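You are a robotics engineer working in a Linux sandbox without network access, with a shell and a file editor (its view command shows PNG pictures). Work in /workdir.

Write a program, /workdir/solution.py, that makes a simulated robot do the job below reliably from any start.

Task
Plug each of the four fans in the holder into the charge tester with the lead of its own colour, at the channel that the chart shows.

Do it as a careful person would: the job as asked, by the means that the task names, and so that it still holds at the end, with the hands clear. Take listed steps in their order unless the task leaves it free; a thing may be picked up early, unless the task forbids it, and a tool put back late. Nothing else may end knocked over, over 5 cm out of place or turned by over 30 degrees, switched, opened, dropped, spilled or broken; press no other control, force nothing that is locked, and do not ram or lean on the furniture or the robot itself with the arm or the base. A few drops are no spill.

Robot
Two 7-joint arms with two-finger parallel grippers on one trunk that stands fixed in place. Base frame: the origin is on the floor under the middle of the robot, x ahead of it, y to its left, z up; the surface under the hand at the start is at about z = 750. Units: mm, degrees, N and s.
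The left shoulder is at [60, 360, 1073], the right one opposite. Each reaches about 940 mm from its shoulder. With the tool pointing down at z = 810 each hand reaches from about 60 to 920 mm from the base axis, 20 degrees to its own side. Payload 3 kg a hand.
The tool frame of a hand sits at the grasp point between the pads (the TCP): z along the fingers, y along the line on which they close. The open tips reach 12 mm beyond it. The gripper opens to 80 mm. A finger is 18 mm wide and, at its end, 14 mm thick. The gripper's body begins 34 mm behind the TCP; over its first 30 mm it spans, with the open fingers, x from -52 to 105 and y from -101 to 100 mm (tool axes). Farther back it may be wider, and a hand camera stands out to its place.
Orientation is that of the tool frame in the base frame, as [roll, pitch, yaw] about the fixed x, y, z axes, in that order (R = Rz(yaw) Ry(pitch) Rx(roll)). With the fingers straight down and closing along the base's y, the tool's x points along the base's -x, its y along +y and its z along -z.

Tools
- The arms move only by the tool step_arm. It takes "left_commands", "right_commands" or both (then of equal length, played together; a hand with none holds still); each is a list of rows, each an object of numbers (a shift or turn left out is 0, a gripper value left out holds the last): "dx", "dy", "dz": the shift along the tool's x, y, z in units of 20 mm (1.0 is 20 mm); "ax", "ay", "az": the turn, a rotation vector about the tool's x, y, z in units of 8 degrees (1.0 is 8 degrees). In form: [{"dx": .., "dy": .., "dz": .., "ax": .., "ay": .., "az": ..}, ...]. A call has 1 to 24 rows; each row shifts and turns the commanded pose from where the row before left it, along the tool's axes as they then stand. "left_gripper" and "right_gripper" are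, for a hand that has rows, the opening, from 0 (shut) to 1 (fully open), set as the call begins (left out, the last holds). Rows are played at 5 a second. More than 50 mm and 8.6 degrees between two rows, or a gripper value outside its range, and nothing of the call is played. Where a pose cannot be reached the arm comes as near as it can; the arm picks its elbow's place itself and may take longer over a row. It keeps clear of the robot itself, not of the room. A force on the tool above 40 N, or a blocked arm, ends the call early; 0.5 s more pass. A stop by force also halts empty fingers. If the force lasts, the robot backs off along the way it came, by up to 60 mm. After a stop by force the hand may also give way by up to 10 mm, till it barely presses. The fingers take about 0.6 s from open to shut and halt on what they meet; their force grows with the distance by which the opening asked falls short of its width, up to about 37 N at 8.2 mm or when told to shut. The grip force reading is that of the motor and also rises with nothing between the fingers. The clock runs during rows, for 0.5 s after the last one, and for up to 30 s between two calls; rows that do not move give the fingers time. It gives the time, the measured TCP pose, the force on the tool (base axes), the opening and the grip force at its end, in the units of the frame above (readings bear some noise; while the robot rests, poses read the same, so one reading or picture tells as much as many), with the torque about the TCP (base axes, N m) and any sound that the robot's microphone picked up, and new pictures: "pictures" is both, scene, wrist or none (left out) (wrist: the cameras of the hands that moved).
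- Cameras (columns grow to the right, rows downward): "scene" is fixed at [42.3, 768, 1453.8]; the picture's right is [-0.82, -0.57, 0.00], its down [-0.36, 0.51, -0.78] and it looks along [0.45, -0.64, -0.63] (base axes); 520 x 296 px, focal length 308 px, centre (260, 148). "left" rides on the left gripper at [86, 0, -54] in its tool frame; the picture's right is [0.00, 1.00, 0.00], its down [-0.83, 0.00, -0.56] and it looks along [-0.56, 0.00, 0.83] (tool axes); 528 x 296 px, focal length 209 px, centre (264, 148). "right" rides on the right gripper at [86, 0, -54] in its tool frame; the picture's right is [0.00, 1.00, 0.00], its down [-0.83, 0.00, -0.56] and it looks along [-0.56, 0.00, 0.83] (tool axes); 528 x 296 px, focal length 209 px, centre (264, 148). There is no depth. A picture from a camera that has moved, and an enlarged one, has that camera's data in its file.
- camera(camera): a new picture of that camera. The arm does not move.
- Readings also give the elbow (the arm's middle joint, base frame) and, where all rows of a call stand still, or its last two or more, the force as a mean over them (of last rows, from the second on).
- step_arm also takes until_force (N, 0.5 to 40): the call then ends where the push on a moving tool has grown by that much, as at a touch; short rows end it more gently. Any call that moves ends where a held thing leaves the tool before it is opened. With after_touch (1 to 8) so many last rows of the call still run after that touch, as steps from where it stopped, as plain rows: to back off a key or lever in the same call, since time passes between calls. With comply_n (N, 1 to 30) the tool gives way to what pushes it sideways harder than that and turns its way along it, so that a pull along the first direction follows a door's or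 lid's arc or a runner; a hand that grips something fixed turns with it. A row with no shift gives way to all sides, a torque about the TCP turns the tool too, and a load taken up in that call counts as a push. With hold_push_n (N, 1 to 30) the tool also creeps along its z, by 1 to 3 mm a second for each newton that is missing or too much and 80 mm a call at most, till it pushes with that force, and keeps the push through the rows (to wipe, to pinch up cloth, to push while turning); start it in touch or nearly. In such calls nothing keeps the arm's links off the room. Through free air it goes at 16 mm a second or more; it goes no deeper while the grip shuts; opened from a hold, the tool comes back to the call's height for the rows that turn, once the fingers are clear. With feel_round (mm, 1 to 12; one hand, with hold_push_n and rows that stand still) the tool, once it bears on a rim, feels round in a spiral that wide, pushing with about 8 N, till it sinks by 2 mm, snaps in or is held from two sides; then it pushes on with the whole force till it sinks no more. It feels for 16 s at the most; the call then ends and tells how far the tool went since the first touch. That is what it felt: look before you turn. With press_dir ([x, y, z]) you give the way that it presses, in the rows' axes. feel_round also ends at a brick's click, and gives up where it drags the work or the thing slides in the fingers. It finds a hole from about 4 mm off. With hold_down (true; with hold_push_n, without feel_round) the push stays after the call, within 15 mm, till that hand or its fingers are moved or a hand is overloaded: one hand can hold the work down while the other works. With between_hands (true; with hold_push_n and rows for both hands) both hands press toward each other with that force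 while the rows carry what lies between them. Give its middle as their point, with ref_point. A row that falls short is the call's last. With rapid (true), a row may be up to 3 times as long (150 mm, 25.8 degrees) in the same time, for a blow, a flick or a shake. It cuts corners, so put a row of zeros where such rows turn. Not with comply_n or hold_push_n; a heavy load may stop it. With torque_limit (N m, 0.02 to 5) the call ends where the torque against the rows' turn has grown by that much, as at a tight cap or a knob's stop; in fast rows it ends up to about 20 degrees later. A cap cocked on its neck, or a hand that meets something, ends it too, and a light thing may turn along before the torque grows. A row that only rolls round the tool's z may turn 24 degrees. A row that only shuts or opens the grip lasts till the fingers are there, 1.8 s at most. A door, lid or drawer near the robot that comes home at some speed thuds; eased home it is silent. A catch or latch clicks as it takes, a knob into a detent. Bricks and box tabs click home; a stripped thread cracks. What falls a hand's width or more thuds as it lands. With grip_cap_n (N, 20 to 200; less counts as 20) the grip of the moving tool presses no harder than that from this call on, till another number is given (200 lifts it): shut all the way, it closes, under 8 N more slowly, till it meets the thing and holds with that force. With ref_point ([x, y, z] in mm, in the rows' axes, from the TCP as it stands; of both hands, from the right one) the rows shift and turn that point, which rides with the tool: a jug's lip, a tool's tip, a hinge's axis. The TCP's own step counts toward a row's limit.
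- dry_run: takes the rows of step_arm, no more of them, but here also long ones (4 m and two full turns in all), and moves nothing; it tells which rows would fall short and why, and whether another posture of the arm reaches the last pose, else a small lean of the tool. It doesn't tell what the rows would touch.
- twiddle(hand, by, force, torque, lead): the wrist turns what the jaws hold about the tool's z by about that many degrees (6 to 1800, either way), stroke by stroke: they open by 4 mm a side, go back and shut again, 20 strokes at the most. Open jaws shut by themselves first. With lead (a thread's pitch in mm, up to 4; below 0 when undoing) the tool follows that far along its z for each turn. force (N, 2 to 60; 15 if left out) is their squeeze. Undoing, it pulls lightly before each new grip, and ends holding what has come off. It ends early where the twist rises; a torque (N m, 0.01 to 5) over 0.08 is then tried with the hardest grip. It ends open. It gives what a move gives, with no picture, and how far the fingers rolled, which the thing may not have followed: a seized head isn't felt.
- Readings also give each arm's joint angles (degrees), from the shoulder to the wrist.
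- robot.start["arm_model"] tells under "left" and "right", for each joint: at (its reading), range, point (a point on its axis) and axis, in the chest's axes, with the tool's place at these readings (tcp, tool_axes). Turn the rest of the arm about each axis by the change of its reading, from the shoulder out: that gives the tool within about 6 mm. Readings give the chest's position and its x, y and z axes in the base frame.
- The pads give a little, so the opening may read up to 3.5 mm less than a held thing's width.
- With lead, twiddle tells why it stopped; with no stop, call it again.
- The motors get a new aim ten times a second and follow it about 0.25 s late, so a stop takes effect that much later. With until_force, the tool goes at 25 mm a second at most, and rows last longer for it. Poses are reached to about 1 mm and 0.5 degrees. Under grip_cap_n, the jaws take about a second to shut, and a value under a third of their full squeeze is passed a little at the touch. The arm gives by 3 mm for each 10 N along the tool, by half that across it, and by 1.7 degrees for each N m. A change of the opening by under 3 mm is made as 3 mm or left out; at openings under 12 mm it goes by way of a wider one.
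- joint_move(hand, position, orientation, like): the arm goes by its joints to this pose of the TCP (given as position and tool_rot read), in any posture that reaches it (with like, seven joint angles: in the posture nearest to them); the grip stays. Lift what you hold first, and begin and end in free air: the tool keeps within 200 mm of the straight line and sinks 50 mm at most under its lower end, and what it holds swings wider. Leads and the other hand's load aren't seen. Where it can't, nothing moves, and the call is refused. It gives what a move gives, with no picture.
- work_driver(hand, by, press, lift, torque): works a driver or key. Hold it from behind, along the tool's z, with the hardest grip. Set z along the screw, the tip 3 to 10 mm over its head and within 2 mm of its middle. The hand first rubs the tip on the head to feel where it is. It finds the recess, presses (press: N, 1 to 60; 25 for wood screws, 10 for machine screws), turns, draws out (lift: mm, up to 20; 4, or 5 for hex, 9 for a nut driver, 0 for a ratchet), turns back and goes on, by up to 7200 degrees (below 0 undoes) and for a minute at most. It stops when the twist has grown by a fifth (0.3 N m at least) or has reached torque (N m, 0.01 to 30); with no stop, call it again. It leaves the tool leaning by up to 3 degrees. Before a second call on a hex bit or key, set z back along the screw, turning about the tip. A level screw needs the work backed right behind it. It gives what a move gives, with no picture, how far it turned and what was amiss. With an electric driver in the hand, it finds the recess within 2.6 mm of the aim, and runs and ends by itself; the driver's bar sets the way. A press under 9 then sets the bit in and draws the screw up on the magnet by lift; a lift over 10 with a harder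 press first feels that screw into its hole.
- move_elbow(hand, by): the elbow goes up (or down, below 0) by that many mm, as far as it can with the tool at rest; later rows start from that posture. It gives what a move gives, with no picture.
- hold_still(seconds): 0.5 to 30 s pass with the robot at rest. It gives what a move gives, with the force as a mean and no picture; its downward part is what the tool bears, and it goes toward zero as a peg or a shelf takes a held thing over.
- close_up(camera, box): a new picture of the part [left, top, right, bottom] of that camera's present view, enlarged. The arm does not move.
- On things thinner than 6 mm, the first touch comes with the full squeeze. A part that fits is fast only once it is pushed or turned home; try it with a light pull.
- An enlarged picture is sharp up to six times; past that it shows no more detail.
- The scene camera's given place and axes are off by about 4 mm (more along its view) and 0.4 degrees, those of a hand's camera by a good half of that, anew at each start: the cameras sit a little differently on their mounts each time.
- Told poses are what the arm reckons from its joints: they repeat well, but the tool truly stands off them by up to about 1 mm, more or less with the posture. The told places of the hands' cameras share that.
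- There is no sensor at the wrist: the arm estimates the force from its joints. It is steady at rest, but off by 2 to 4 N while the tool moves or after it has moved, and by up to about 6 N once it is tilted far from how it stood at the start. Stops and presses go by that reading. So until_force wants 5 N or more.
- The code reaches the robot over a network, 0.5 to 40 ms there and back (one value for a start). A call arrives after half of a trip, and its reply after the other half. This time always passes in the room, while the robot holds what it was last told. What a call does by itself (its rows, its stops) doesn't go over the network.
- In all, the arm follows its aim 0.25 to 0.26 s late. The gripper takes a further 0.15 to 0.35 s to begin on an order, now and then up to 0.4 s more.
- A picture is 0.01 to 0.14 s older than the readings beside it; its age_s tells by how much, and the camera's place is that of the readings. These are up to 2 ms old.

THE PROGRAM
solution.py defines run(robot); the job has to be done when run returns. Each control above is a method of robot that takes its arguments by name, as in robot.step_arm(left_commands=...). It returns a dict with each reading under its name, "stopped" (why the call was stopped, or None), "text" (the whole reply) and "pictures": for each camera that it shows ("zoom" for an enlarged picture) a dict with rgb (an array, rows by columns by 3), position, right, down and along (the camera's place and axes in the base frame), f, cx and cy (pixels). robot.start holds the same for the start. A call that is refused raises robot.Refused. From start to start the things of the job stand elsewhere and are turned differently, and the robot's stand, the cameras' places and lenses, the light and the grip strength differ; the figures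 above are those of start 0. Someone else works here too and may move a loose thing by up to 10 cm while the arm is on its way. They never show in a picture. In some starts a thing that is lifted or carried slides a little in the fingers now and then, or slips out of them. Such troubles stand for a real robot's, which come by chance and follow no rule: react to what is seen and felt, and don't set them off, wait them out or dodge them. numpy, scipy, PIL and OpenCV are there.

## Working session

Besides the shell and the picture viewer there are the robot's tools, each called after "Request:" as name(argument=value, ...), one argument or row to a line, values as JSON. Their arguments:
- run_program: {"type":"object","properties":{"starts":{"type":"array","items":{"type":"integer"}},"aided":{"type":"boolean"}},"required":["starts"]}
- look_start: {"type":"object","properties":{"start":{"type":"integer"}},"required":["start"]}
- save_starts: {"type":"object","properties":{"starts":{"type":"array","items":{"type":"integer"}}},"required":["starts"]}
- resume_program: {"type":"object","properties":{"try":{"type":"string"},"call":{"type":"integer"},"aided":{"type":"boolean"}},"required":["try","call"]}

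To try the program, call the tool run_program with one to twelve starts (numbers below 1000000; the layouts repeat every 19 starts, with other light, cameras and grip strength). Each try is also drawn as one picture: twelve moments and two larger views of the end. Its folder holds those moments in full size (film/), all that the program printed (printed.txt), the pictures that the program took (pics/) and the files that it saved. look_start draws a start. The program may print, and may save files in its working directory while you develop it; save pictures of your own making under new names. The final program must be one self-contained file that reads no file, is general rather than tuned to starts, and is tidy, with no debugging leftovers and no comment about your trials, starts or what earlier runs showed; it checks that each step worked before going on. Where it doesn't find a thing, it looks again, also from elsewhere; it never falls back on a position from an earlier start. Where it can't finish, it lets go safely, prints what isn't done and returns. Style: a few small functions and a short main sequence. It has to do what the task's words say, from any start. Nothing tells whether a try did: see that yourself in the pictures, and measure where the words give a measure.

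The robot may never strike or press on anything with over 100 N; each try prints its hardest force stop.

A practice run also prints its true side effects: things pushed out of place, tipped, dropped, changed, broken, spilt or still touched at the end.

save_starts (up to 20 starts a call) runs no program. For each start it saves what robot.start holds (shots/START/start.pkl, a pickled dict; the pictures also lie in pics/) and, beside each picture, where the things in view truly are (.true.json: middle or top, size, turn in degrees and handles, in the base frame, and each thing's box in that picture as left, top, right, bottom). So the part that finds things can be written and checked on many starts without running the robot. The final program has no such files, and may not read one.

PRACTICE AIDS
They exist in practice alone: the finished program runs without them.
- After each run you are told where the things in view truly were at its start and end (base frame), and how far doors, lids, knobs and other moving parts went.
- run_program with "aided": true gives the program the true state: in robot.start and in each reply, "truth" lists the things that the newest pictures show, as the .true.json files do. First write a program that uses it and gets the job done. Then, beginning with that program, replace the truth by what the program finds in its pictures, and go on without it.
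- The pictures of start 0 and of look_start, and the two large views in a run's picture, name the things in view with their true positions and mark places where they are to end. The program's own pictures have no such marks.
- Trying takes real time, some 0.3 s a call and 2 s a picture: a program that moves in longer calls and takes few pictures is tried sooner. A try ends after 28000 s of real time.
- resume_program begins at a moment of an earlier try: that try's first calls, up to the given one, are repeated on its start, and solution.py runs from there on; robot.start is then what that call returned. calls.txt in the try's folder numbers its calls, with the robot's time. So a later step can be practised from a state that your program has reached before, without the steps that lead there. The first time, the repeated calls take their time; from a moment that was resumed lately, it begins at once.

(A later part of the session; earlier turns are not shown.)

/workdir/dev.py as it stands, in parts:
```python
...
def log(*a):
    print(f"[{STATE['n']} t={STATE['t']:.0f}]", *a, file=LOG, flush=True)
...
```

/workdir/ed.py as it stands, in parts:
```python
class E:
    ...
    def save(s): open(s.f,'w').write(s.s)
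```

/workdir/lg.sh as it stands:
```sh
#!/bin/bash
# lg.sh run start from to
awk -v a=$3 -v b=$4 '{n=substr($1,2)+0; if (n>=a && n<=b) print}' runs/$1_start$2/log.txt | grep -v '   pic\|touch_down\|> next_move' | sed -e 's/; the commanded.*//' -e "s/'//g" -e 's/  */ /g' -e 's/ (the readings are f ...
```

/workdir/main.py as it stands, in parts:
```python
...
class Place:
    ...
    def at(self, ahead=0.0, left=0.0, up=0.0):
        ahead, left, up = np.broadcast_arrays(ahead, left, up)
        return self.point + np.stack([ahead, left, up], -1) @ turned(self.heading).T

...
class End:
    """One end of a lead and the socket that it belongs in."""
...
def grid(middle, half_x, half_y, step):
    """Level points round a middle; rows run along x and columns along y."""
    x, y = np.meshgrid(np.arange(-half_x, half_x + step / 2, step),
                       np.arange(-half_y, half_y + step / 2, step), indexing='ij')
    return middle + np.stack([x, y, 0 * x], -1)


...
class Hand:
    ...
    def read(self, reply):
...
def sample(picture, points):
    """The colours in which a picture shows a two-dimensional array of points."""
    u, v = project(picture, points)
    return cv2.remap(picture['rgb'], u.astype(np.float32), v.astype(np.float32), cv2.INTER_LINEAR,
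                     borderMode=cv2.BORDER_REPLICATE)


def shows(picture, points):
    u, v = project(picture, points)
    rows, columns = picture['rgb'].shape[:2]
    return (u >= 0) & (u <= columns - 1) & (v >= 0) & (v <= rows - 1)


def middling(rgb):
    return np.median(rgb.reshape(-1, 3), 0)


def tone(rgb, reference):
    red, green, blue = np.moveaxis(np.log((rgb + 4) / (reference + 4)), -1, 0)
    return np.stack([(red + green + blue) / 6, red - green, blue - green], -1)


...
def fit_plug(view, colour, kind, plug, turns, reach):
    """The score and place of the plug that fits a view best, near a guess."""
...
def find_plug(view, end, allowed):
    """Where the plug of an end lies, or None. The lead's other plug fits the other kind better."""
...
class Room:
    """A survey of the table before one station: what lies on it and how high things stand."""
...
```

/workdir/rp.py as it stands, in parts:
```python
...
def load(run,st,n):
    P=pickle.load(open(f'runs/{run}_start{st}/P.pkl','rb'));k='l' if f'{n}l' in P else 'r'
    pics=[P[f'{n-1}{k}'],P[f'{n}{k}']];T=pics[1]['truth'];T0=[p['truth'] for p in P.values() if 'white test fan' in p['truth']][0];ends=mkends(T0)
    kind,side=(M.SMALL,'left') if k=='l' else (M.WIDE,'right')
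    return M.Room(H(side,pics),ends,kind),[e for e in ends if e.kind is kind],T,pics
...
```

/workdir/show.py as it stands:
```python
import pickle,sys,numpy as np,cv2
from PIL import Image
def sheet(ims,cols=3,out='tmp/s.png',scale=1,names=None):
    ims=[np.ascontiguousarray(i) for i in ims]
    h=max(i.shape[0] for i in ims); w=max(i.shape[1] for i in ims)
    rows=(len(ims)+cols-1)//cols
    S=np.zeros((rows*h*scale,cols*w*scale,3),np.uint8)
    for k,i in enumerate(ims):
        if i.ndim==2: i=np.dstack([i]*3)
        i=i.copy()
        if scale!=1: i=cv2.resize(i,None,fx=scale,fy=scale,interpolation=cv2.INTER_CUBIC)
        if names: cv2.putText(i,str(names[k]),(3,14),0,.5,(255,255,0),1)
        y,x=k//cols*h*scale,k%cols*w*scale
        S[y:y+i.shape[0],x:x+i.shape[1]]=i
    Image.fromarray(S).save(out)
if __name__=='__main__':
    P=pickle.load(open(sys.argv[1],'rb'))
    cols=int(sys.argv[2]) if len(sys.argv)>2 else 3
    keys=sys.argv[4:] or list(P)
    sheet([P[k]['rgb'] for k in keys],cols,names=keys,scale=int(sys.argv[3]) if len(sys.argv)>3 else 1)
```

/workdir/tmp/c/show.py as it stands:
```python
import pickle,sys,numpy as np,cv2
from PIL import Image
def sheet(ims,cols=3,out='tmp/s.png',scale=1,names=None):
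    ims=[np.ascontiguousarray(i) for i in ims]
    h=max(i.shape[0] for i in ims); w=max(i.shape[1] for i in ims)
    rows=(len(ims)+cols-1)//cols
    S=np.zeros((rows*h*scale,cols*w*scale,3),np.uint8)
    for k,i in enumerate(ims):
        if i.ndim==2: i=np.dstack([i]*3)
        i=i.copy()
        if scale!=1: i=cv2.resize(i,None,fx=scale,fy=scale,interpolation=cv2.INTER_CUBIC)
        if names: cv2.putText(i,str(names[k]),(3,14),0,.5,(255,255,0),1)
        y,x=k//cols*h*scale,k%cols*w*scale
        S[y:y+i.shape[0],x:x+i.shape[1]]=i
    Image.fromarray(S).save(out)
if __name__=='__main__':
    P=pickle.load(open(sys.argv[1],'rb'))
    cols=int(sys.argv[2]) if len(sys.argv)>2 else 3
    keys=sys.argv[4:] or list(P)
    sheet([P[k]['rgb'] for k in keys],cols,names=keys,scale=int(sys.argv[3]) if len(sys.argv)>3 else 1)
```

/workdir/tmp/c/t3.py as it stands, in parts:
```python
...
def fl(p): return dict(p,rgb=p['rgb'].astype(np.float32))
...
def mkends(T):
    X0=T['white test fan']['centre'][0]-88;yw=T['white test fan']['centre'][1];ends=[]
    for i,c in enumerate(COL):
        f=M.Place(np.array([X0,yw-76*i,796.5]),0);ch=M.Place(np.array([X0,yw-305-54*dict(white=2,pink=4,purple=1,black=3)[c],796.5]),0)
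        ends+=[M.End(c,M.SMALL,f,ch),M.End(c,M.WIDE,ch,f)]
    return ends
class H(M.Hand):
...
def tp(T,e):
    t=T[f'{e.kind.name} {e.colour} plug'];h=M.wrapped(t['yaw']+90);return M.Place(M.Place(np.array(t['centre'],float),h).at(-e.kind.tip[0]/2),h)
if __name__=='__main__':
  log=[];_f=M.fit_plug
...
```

```bash
cd /workdir && python3 show.py runs/022_start1/P.pkl 3 1 100l 118l 123l 142l 147l 167l 171l 211l 251l 275l 315l 331l; python3 - <<'E'
import pickle
P=pickle.load(open('runs/022_start1/P.pkl','rb'))
for k in '43l 100l 118l 123l 142l 147l 167l 171l 211l 251l 275l 315l'.split(): print(k,{a:b for a,b in P[k]['truth']['small white plug'].items() if a not in('name','box')})
E
```

```text
43l {'centre': [504.0, 411.0, 754.0], 'size': [12.0, 8.0, 30.0], 'yaw': -11.0, 'tilt': 90, 'foot_top_z': [750.0, 757.0]}
100l {'centre': [504.0, 411.0, 754.0], 'size': [12.0, 8.0, 30.0], 'yaw': -11.0, 'tilt': 90, 'foot_top_z': [750.0, 757.0]}
118l {'centre': [394.0, 397.0, 754.0], 'size': [12.0, 8.0, 30.0], 'yaw': 29.0, 'tilt': 90, 'foot_top_z': [750.0, 758.0]}
123l {'centre': [394.0, 397.0, 754.0], 'size': [12.0, 8.0, 30.0], 'yaw': 29.0, 'tilt': 90, 'foot_top_z': [750.0, 758.0]}
142l {'centre': [375.0, 438.0, 754.0], 'size': [12.0, 8.0, 30.0], 'yaw': -10.0, 'tilt': 90, 'foot_top_z': [750.0, 758.0]}
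147l {'centre': [375.0, 438.0, 754.0], 'size': [12.0, 8.0, 30.0], 'yaw': -10.0, 'tilt': 90, 'foot_top_z': [750.0, 758.0]}
167l {'centre': [402.0, 323.0, 757.0], 'size': [12.0, 8.0, 30.0], 'yaw': 34.0, 'tilt': 64, 'foot_top_z': [747.0, 767.0]}
171l {'centre': [402.0, 323.0, 757.0], 'size': [12.0, 8.0, 30.0], 'yaw': 34.0, 'tilt': 64, 'foot_top_z': [747.0, 767.0]}
211l {'centre': [388.0, 325.0, 758.0], 'size': [12.0, 8.0, 30.0], 'yaw': 26.0, 'tilt': 62, 'foot_top_z': [747.0, 769.0]}
251l {'centre': [390.0, 332.0, 758.0], 'size': [12.0, 8.0, 30.0], 'yaw': 13.0, 'tilt': 62, 'foot_top_z': [747.0, 769.0]}
275l {'centre': [391.0, 344.0, 757.0], 'size': [12.0, 8.0, 30.0], 'yaw': 2.0, 'tilt': 73, 'foot_top_z': [748.0, 766.0]}
315l {'centre': [391.0, 357.0, 757.0], 'size': [12.0, 8.0, 30.0], 'yaw': -6.0, 'tilt': 85, 'foot_top_z': [749.0, 764.0]}
```

View /workdir/tmp/s.png

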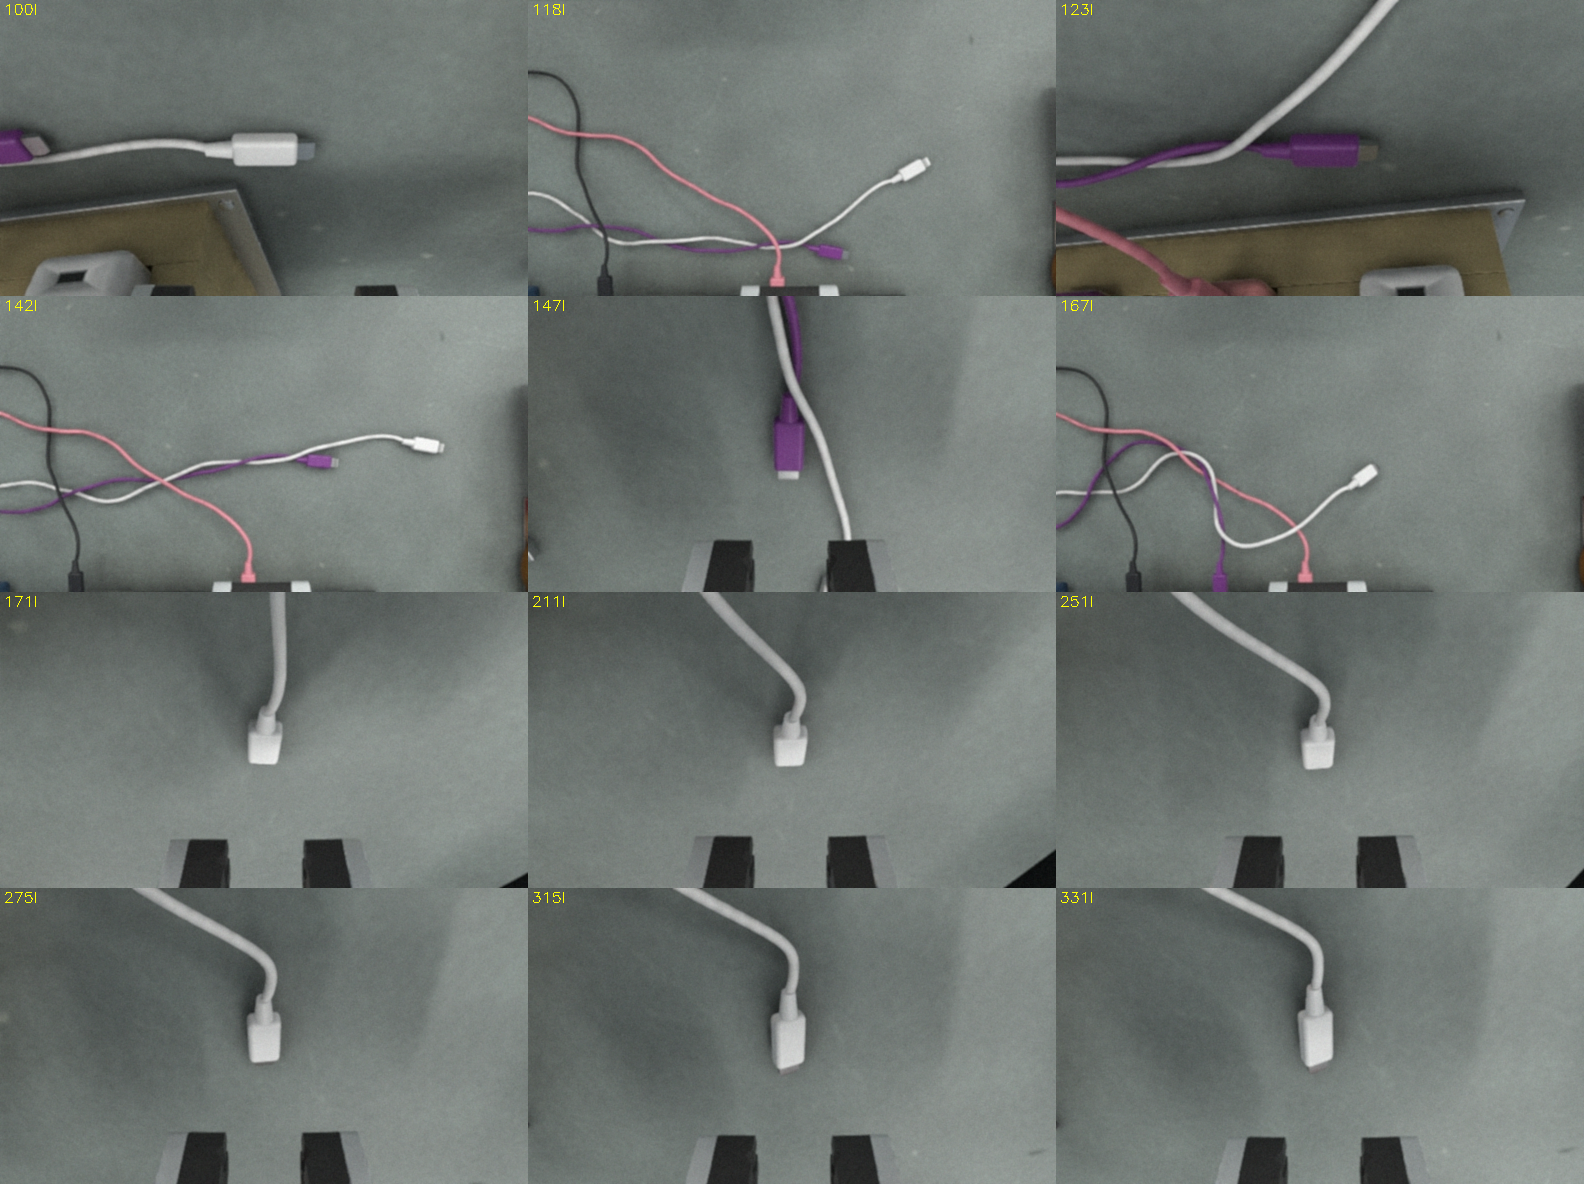

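```bash
cd /workdir && python3 - <<'E'
import pickle
from show import sheet
ims=[];names=[]
for st,lo in ((4,368),(10,390)):
    P=pickle.load(open(f'runs/022_start{st}/P.pkl','rb'))
    ks=[k for k in P if int(k[:-1])>=lo][:6];print(ks)
    ims+=[P[k]['rgb'][::-1,::-1] for k in ks];names+=ks
sheet(ims,3,names=names)
E
./lg.sh 022 4 368 384
```

```text
['373r', '374r', '379r', '383r', '384r', '388r']
['390l', '394r', '395r', '401r', '419r', '420r']
[368 t=422] . s l 7 [500.9 389.3 806.8] [ 180. -2. -180.] w 19.8 F [ 1.6 1.3 -1. ] q [-118 -33 122 142 55 34 -42] {left_gripper: 0.24375} 
[369 t=423] . s l 3 [508.7 389.7 852.2] [ 180. -1. -179.] w 19.8 F [1.6 0.6 0.9] q [-109 -28 111 143 47 37 -36] 
[370 t=428] . j l 0 [ 480.2 479.7 1100. ] [-180. 0. 180.] w 19.8 F [ 1.4 0.1 -1.1] q [ 6 -22 -20 136 -8 65 -9] {hand: left, position: [480, 480, 1100], orientation: [180.0, 0.0, 180.0], like: [0, -30,
[370 t=428] < plug_in None
[370 t=428] > plug_in (right, wide, (small white, wide white, small pink, wide pink, small purple, wide purple, small black, wide black)) 
[371 t=432] . j r 0 [ 429.2 -100.5 1001.4] [ 180. -28. -180.] w 79.7 F [-0.9 -1.5 -1.3] q [-70 -30 92 122 36 89 4] {hand: right, position: [429.44006091974023, -100.43750818224284, 1001.5], orientatio
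[372 t=433] . s r 3 [ 429.7 -100.4 1001.6] [ 180. -28. -180.] w 0.0 F [-0.4 -1. -0.2] q [-70 -29 92 122 36 90 4] {right_gripper: 0.0} 
[374 t=433] find wide purple None truth {name: wide purple plug, centre: [463.0, -71.0, 758.0], size: [16.0, 9.0, 37.0], yaw: 11.0, tilt: 90, foot_top_z: [750.0, 766.0]}
[374 t=433] find wide white at [478.4 -71.5 754. ] h -78 err [0.3 2.1] 3.0 z [750.0, 759.0] tilt 90
[374 t=433] find wide black at [ 294.4 -202.5 754. ] h -90 err [0.1 1.5] -1.0 z [750.0, 759.0] tilt 90
[374 t=433] find wide pink at [ 262.4 -117.5 754. ] h -98 err [1. 0.1] -2.0 z [750.0, 759.0] tilt 90
[377 t=433] < next_move (wide white, Grasp(pinch=True, turn=90, tilt=35), True)
[377 t=433] > pick (right, wide white, P([478.4 -71.5 754. ] -78), Grasp(pinch=True, turn=90, tilt=35)) 
[378 t=438] . s r 11 [474.4 -77.4 825. ] [ 180. 35. -168.] w 49.4 F [ 2.7 -2.7 -2.1] q [-69 -50 122 135 125 14 -63] {right_gripper: 0.6125} 
[379 t=438] fit 0.04 at [469.9 -57.5 754.5] h -66 err [-14.8 -4.1] 15.0 z [750.0, 759.0] tilt 90
[379 t=438] < pick None
[380 t=439] . s r 3 [474.5 -77.6 849.7] [-180. 35. -168.] w 49.4 F [ 2.1 -2.4 -0.3] q [-68 -46 120 136 120 10 -61] 
[381 t=442] . j r 0 [ 429.6 -100.2 1001.6] [-180. -28. 180.] w 49.4 F [-2.4 -1.1 2. ] q [-70 -30 92 122 36 90 4] {hand: right, position: [429.44006091974023, -100.43750818224284, 1001.5], orientation:
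[382 t=443] . s r 3 [ 429.8 -100.4 1001.6] [ 180. -28. -179.] w 0.0 F [-0.6 -2.4 2.1] q [-70 -29 92 122 36 90 4] {right_gripper: 0.0} 
[384 t=443] find wide purple None truth {name: wide purple plug, centre: [463.0, -71.0, 758.0], size: [16.0, 9.0, 37.0], yaw: 11.0, tilt: 90, foot_top_z: [750.0, 766.0]}
[384 t=443] find wide white None truth {name: wide white plug, centre: [477.0, -76.0, 754.0], size: [16.0, 9.0, 37.0], yaw: -171.0, tilt: 90, foot_top_z: [750.0, 759.0]}
[384 t=443] find wide black at [ 295.4 -202.5 754. ] h -90 err [0.1 2.5] -1.0 z [750.0, 759.0] tilt 90
[384 t=443] find wide pink at [ 262.4 -117.5 754. ] h -98 err [1. 0.1] -2.0 z [750.0, 759.0] tilt 90
```

View /workdir/tmp/s.png

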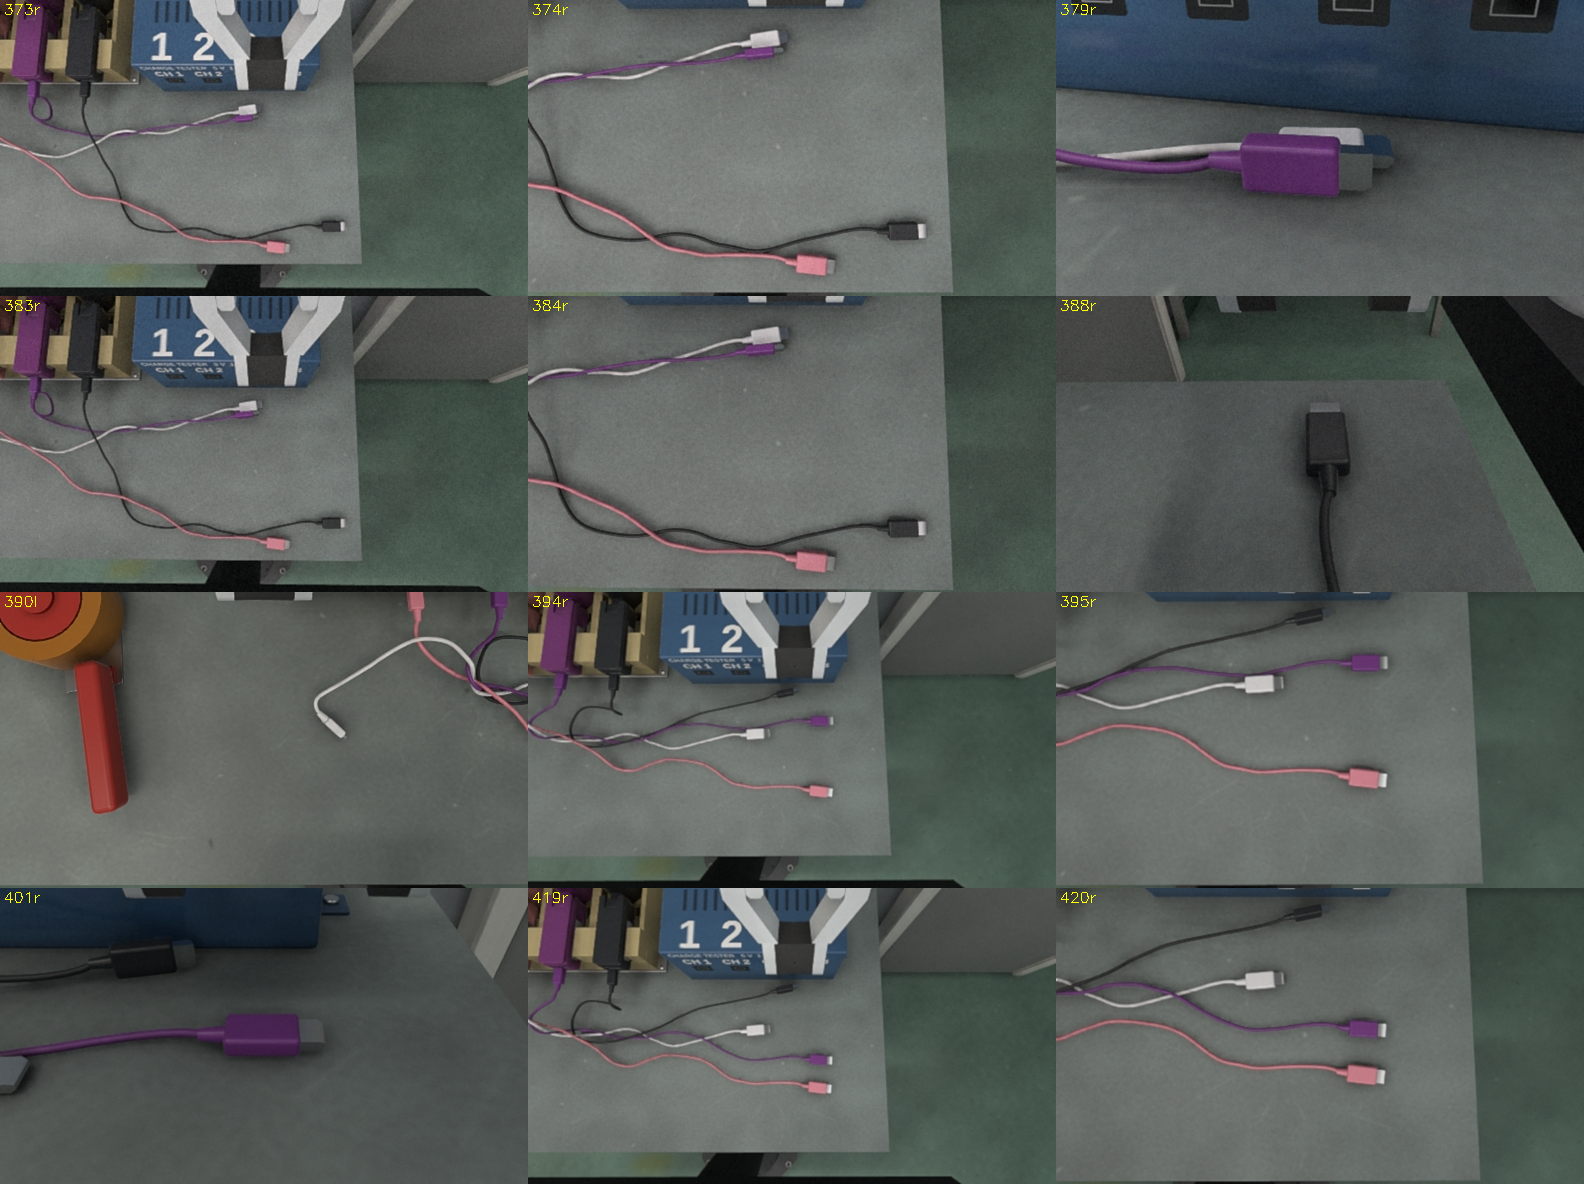

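```bash
cd /workdir && grep -h "pic\|find " runs/022_start4/log.txt | sed -n 17,24p | cut -c1-150; python3 rp.py 022 4 42; cp tmp/s.png tmp/a.png; grep -h "find small pink" runs/022_start14/log.txt | cut -c1-150; python3 rp.py 022 14 104; cp tmp/s.png tmp/b.png; python3 -c "
from PIL import Image
a,b=Image.open('tmp/a.png'),Image.open('tmp/b.png');c=Image.new('RGB',(a.width,a.height*2));c.paste(a,(0,0));c.paste(b,(0,a.height));c.save('tmp/s.png')"
```

```text
[45 t=50]    pic 45l [104  30 424 210]
[45 t=50]   find small black at [198.6 450.1 754. ] h 94 err [143.   69.3] 6.0 z [750.0, 757.0] tilt 90
[45 t=50]   find small purple at [444.6 380.1 754. ] h 98 err [-0.7 -0.1] 1.0 z [750.0, 757.0] tilt 90
[45 t=50]   find small pink at [283.6 378.1 754. ] h 90 err [1.4 0.5] -2.0 z [750.0, 757.0] tilt 90
[45 t=50]   find small white at [428.6 308.1 754. ] h 94 err [ 0.3 -0.4] 1.0 z [750.0, 758.0] tilt 90
[63 t=50] > pick (left, small black, P([198.6 450.1 754. ] 94), Grasp(pinch=True, turn=-90, tilt=-25)) 
[65 t=56]    pic 65l [115. 101. 409. 266.]
[72 t=70] < pick None
[43 t=48]   find small pink at [300.3 368.3 754. ] h 90 err [-0.5  1.6] 2.0 z [750.0, 757.0] tilt 90
[74 t=85]   find small pink at [300.3 361.3 754. ] h 90 err [-7.5  1.4] 2.0 z [750.0, 757.0] tilt 90
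[106 t=124]   find small pink at [295.3  52.3 754. ] h -102 err [-316.5   -4.4] 170.0 z [750.0, 757.0] tilt 90
[118 t=136]   find small pink at [300.3 368.3 754. ] h 90 err [-0.5  1.6] 2.0 z [750.0, 757.0] tilt 90
[148 t=172]   find small pink at [300.3 368.3 754. ] h 86 err [-0.5  1.6] -2.0 z [750.0, 757.0] tilt 90
[180 t=219]   find small pink at [300.3 368.3 754. ] h 90 err [-0.5  1.6] 2.0 z [750.0, 757.0] tilt 90
[208 t=252]   find small pink at [388.3 372.3 754. ] h 79 err [-0.7  1. ] 0.0 z [750.0, 757.0] tilt 90Traceback (most recent call last):
  File "/workdir/rp.py", line 11, in <module>
    room,mine,T,pics=load(*sys.argv[1:3],int(sys.argv[3]));v=room.view
                     ~~~~^^^^^^^^^^^^^^^^^^^^^^^^^^^^^^^^^
  File "/workdir/rp.py", line 7, in load
    pics=[P[f'{n-1}{k}'],P[f'{n}{k}']];T=pics[1]['truth'];T0=[p['truth'] for p in P.values() if 'white test fan' in p['truth']][0];ends=mkends(T0)
          ~^^^^^^^^^^^^^
KeyError: '41r'
Traceback (most recent call last):
  File "/workdir/rp.py", line 11, in <module>
    room,mine,T,pics=load(*sys.argv[1:3],int(sys.argv[3]));v=room.view
                     ~~~~^^^^^^^^^^^^^^^^^^^^^^^^^^^^^^^^^
  File "/workdir/rp.py", line 7, in load
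    pics=[P[f'{n-1}{k}'],P[f'{n}{k}']];T=pics[1]['truth'];T0=[p['truth'] for p in P.values() if 'white test fan' in p['truth']][0];ends=mkends(T0)
          ~^^^^^^^^^^^^^
KeyError: '103r'
```

View /workdir/tmp/s.png

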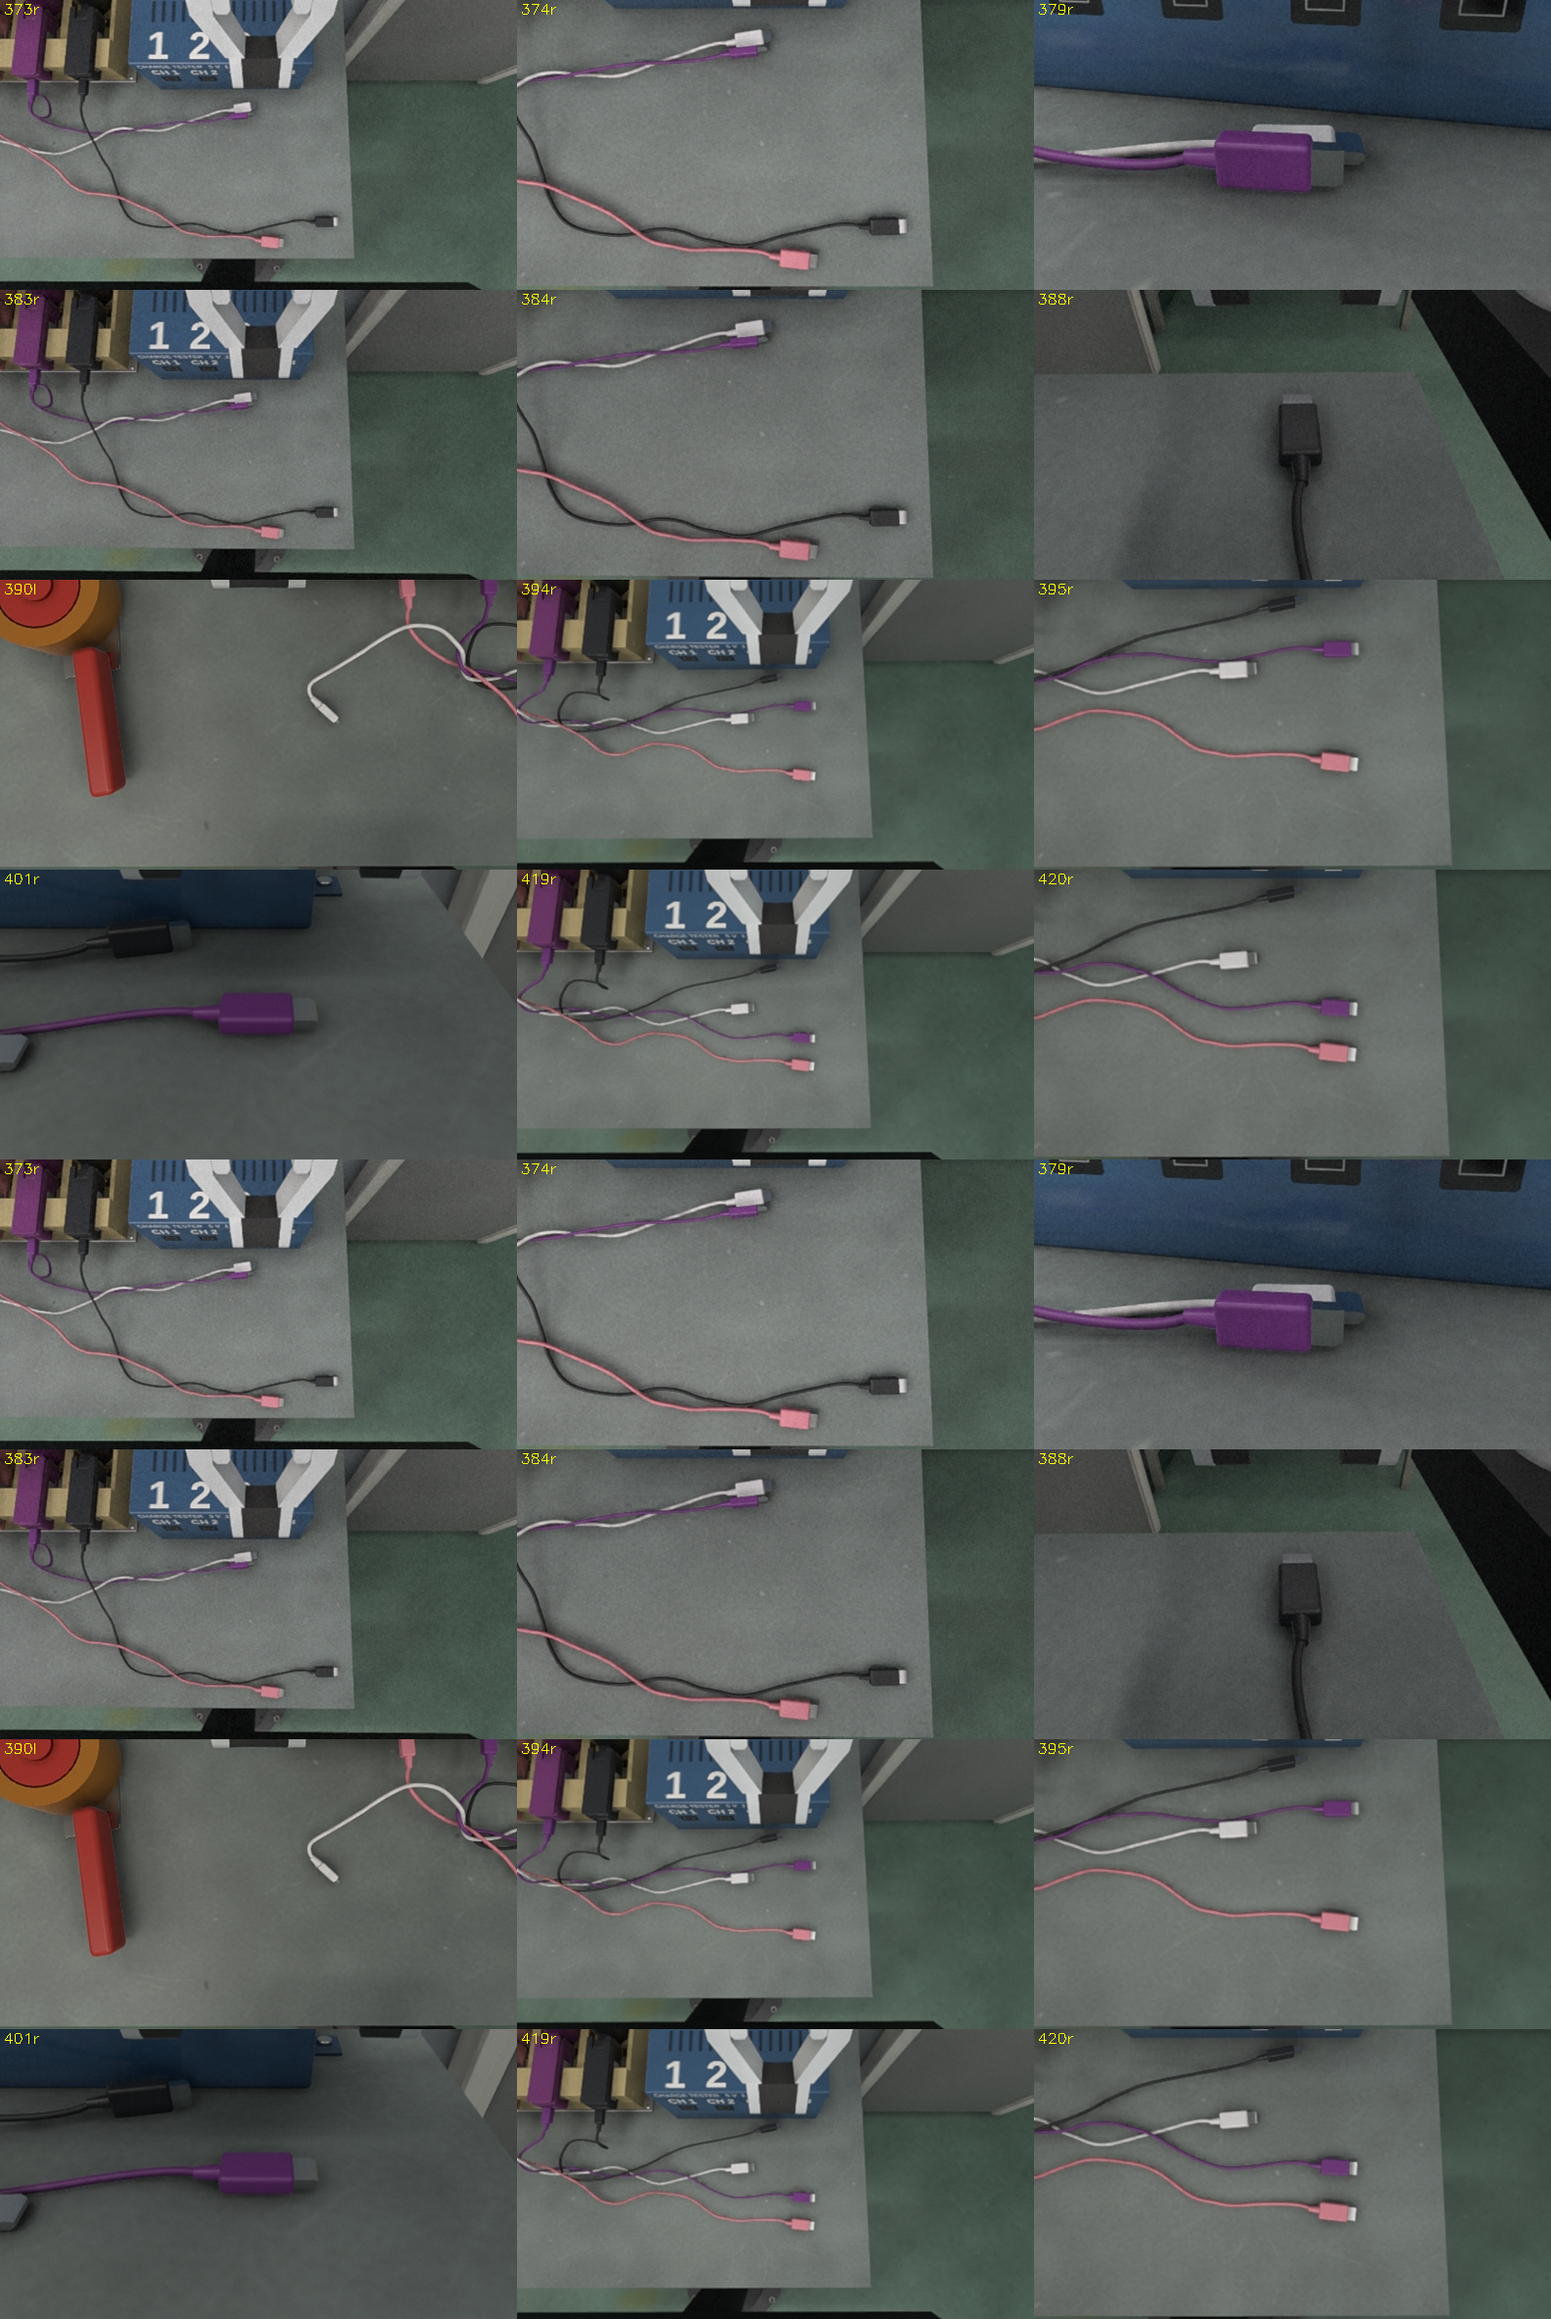

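```bash
cd /workdir && cat > rp.py <<'E'
# rp.py run:start:n ... : replay surveys (n = call of last picture)
from t3 import *
H.swing=lambda s,*a,**k:None
H.can_follow=lambda s,p:True
_c={}
def load(run,st,n):
    if (run,st) not in _c: _c.clear();_c[run,st]=pickle.load(open(f'runs/{run}_start{st}/P.pkl','rb'))
    P=_c[run,st];k='l' if f'{n}l' in P else 'r'
    pics=[P[f'{n-1}{k}'],P[f'{n}{k}']];T=pics[1]['truth'];T0=[p['truth'] for p in P.values() if 'white test fan' in p['truth']][0];ends=mkends(T0)
    kind,side=(M.SMALL,'left') if k=='l' else (M.WIDE,'right')
    for e in ends:
        t=T.get(f'{e.kind.name} {e.colour} plug');e.plugged=bool(t and t['centre'][2]>790)
    room=M.Room(H(side,pics),ends,kind)
    return room,[e for e in ends if e.kind is kind and not e.plugged],T,pics
if __name__=='__main__':
  ims=[]
  for a in sys.argv[1:]:
    run,st,n=a.split(':');room,mine,T,pics=load(run,st,int(n));v=room.view
    rgb=M.sample(fl(pics[0]),v.points);s=M.shows(pics[1],v.points);rgb[s]=M.sample(fl(pics[1]),v.points)[s];rgb[~v.shown]=0
    sh=v.shares;m=np.dstack([sh['pink']+sh['white']+.6*sh['purple'],sh['white']+.6*sh['black'],sh['white']+sh['purple']]).clip(0,1)*255
    m[~room.table]=m[~room.table]*.5+50
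    for e in mine:
        p=room.find(e) if hasattr(room,'find') else M.find_plug(v,e,room.table);q=tp(T,e) if f'{e.kind.name} {e.colour} plug' in T else None
        print(a,e.colour,p and (p.point[:2],p.heading),q and (q.point[:2],q.heading),q and '%.2f'%M.fit_plug(v,e.colour,e.kind,q,np.arange(-12,13,4),6)[0])
    ims+=[rgb[::-1,::-1].astype(np.uint8),m[::-1,::-1].astype(np.uint8)]
  sheet(ims,2)
E
python3 rp.py 022:4:45 022:14:106 022:10:395
```

```text
022:4:45 white (array([428., 308.]), np.int64(94)) (array([428.2, 307.8]), 93.0) 0.98
022:4:45 pink (array([284., 377.]), np.int64(94)) (array([284.1, 376.8]), 92.0) 0.97
022:4:45 purple (array([444., 381.]), np.int64(98)) (array([444.4, 380.8]), 97.0) 0.96
022:4:45 black (array([199., 451.]), np.int64(90)) (array([262.9, 304.8]), 88.0) 0.83
022:14:106 white (array([445., 484.]), np.int64(75)) (array([447.2, 483.8]), 76.0) 0.95
022:14:106 pink (array([295.,  51.]), np.int64(-102)) (array([301.9, 368.8]), 88.0) 0.46
022:14:106 purple (array([452., 420.]), np.int64(86)) (array([453.7, 419.8]), 84.0) 0.97
022:10:395 white (array([ 424., -138.]), np.int64(-86)) (array([ 424.8, -138.5]), -87.0) 0.98
022:10:395 pink (array([ 333., -239.]), np.int64(-98)) (array([ 333.5, -238.5]), -97.0) 0.99
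022:10:395 purple (array([ 445., -243.]), np.int64(-90)) (array([ 445. , -242.5]), -90.0) 0.97
022:10:395 black (array([ 493., -187.]), np.int64(-78)) (array([ 493.5, -186.8]), -110.0) 0.71
```

View /workdir/tmp/s.png

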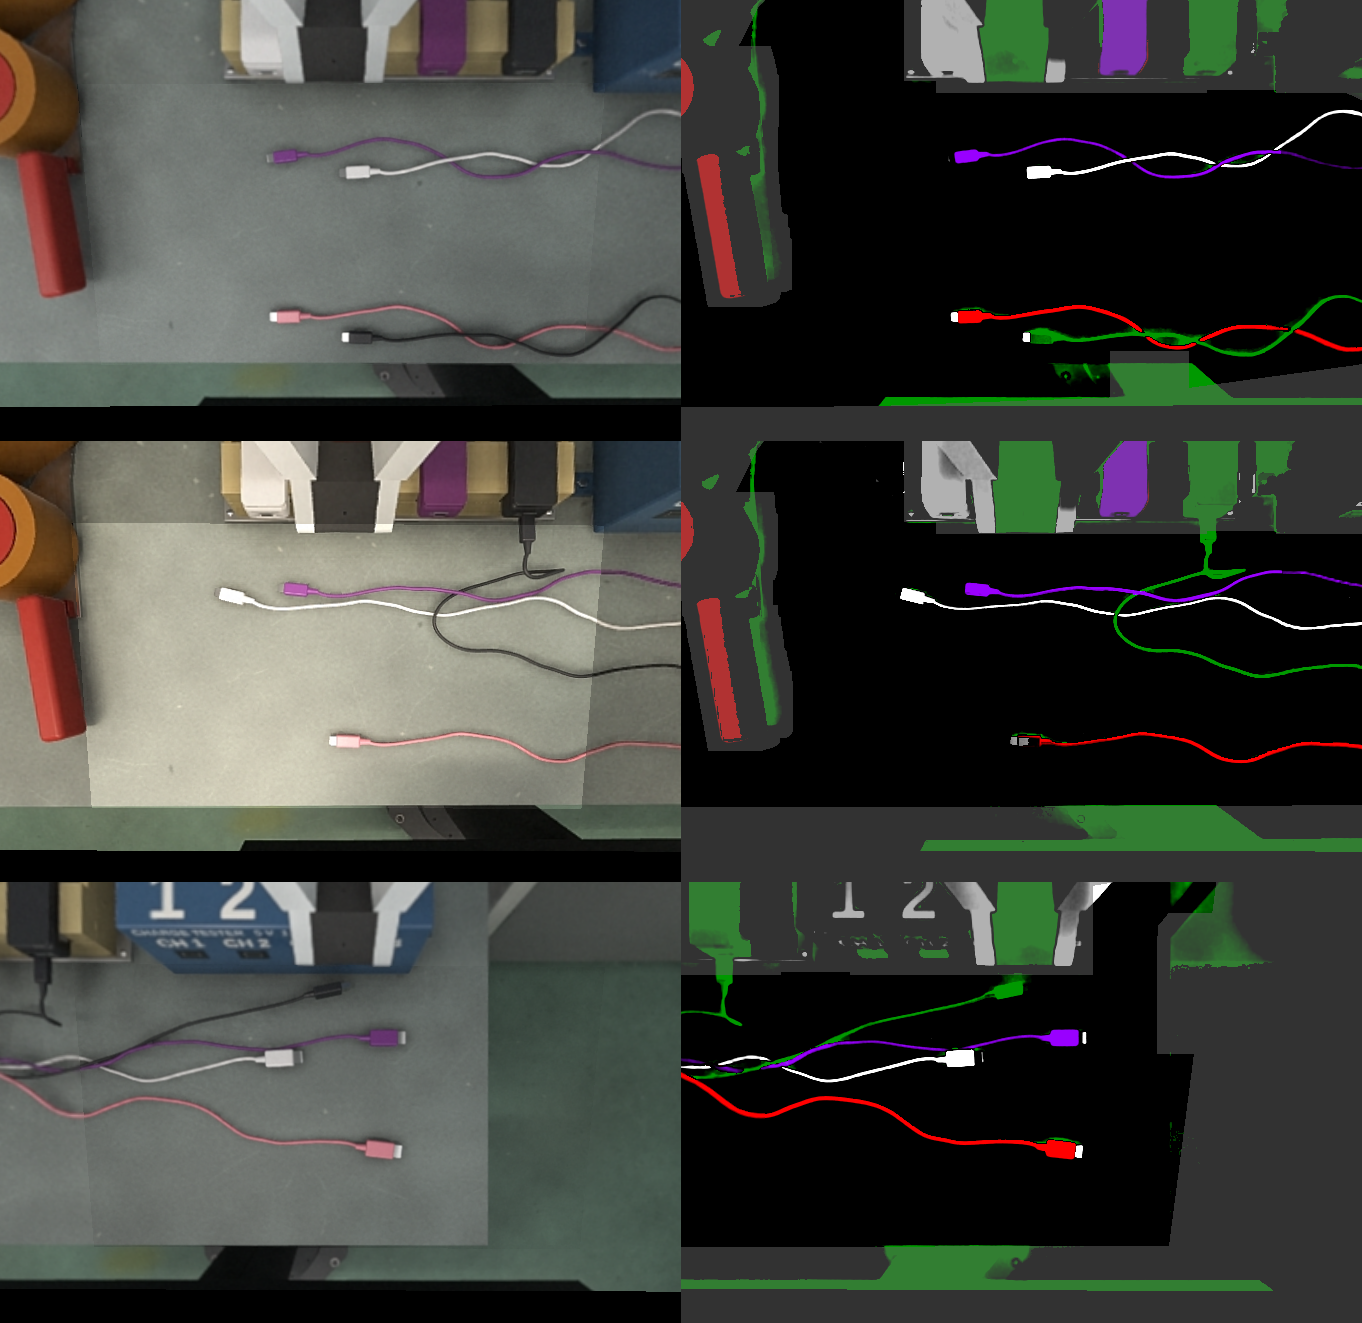

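```bash
cd /workdir && cat > t7.py <<'E'
# tones of plug bodies over all surveys
from rp import *
import re
def surveys(runs):
    for r in runs:
        for d in sorted(glob.glob(f'runs/{r}_*')):
            st=d.split('start')[1]
            for m in re.finditer(r'pic (\d+)[lr] \[104  30',open(d+'/log.txt').read()): yield r,st,int(m[1])
if __name__=='__main__':
  out={c:[] for c in COL};floor=[]
  for r,st,n in surveys(['019','022']):
    load.__globals__['_c'].setdefault((r,st),None) if 0 else 0
    P=_c.get((r,st)) or pickle.load(open(f'runs/{r}_start{st}/P.pkl','rb'));_c.clear();_c[r,st]=P
    k='l' if f'{n}l' in P else 'r';p=fl(P[f'{n}{k}']);T=p['truth']
    for kind in (M.SMALL,M.WIDE):
      for c in COL:
        t=T.get(f'{kind.name} {c} plug')
        if not t or t['foot_top_z'][1]>760: continue
        q=tp(T,M.End(c,kind,None,None))
        if not M.shows(p,M.grid(q.point,25,25,25)).all(): continue
        body=M.middling(M.sample(p,q.at(*np.mgrid[-6:7,-2:3],3)));ref=M.middling(M.sample(p,M.grid(q.point,24,24,2)))
        out[c].append(np.r_[M.tone(body,ref),body.max(),ref.mean()])
  np.set_printoptions(precision=2)
  for c in COL:
    a=np.array(out[c]);print(c,len(a));print(np.percentile(a,[0,5,50,95,100],axis=0))
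  a=np.array(out['pink']);print(a[np.argsort(a[:,1])[:14]])
E
python3 t7.py
```

```text
Traceback (most recent call last):
  File "/workdir/t7.py", line 13, in <module>
    P=_c.get((r,st)) or pickle.load(open(f'runs/{r}_start{st}/P.pkl','rb'));_c.clear();_c[r,st]=P
      ^^
NameError: name '_c' is not defined
```

```bash
cd /workdir && sed -i 's/^from rp import \*/from rp import *\nfrom rp import _c/; /__globals__/d' t7.py && python3 t7.py
```

```text
white 112
[[  0.19  -0.01  -0.06 155.42  75.59]
 [  0.25  -0.01   0.02 172.7   84.01]
 [  0.3    0.05   0.03 215.14 111.83]
 [  0.37   0.06   0.09 254.99 151.5 ]
 [  0.39   0.07   0.1  255.   172.6 ]]
pink 82
[[  0.12   0.1    0.07 172.    90.7 ]
 [  0.13   0.22   0.07 180.01  97.28]
 [  0.16   0.44   0.1  204.8  111.73]
 [  0.19   0.48   0.12 254.84 158.87]
 [  0.19   0.5    0.12 255.   183.57]]
purple 97
[[ -0.1    0.27   0.3   82.    70.68]
 [ -0.08   0.51   0.57  87.57  79.36]
 [ -0.06   0.61   0.68 123.05 103.34]
 [ -0.02   0.66   0.73 167.52 147.96]
 [  0.07   0.67   0.75 196.84 166.19]]
black 54
[[ -0.38   0.     0.    34.63  59.21]
 [ -0.35   0.03   0.    41.23  78.6 ]
 [ -0.25   0.05   0.03  85.93 136.38]
 [ -0.14   0.06   0.08 118.12 151.7 ]
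 [ -0.13   0.06   0.09 127.69 164.23]]
[[  0.12   0.1    0.08 254.63 183.57]
 [  0.13   0.18   0.08 255.   167.68]
 [  0.14   0.21   0.07 254.88 161.85]
 [  0.14   0.22   0.08 254.58 162.11]
 [  0.15   0.22   0.08 254.87 158.87]
 [  0.14   0.23   0.08 254.14 158.78]
 [  0.14   0.31   0.11 254.55 156.5 ]
 [  0.12   0.33   0.1  254.63 156.12]
 [  0.15   0.34   0.11 254.85 151.4 ]
 [  0.15   0.34   0.11 254.72 152.05]
 [  0.13   0.34   0.1  254.72 156.  ]
 [  0.15   0.36   0.1  254.9  149.2 ]
 [  0.19   0.37   0.07 217.62 119.46]
 [  0.19   0.37   0.07 208.24 114.27]]
```

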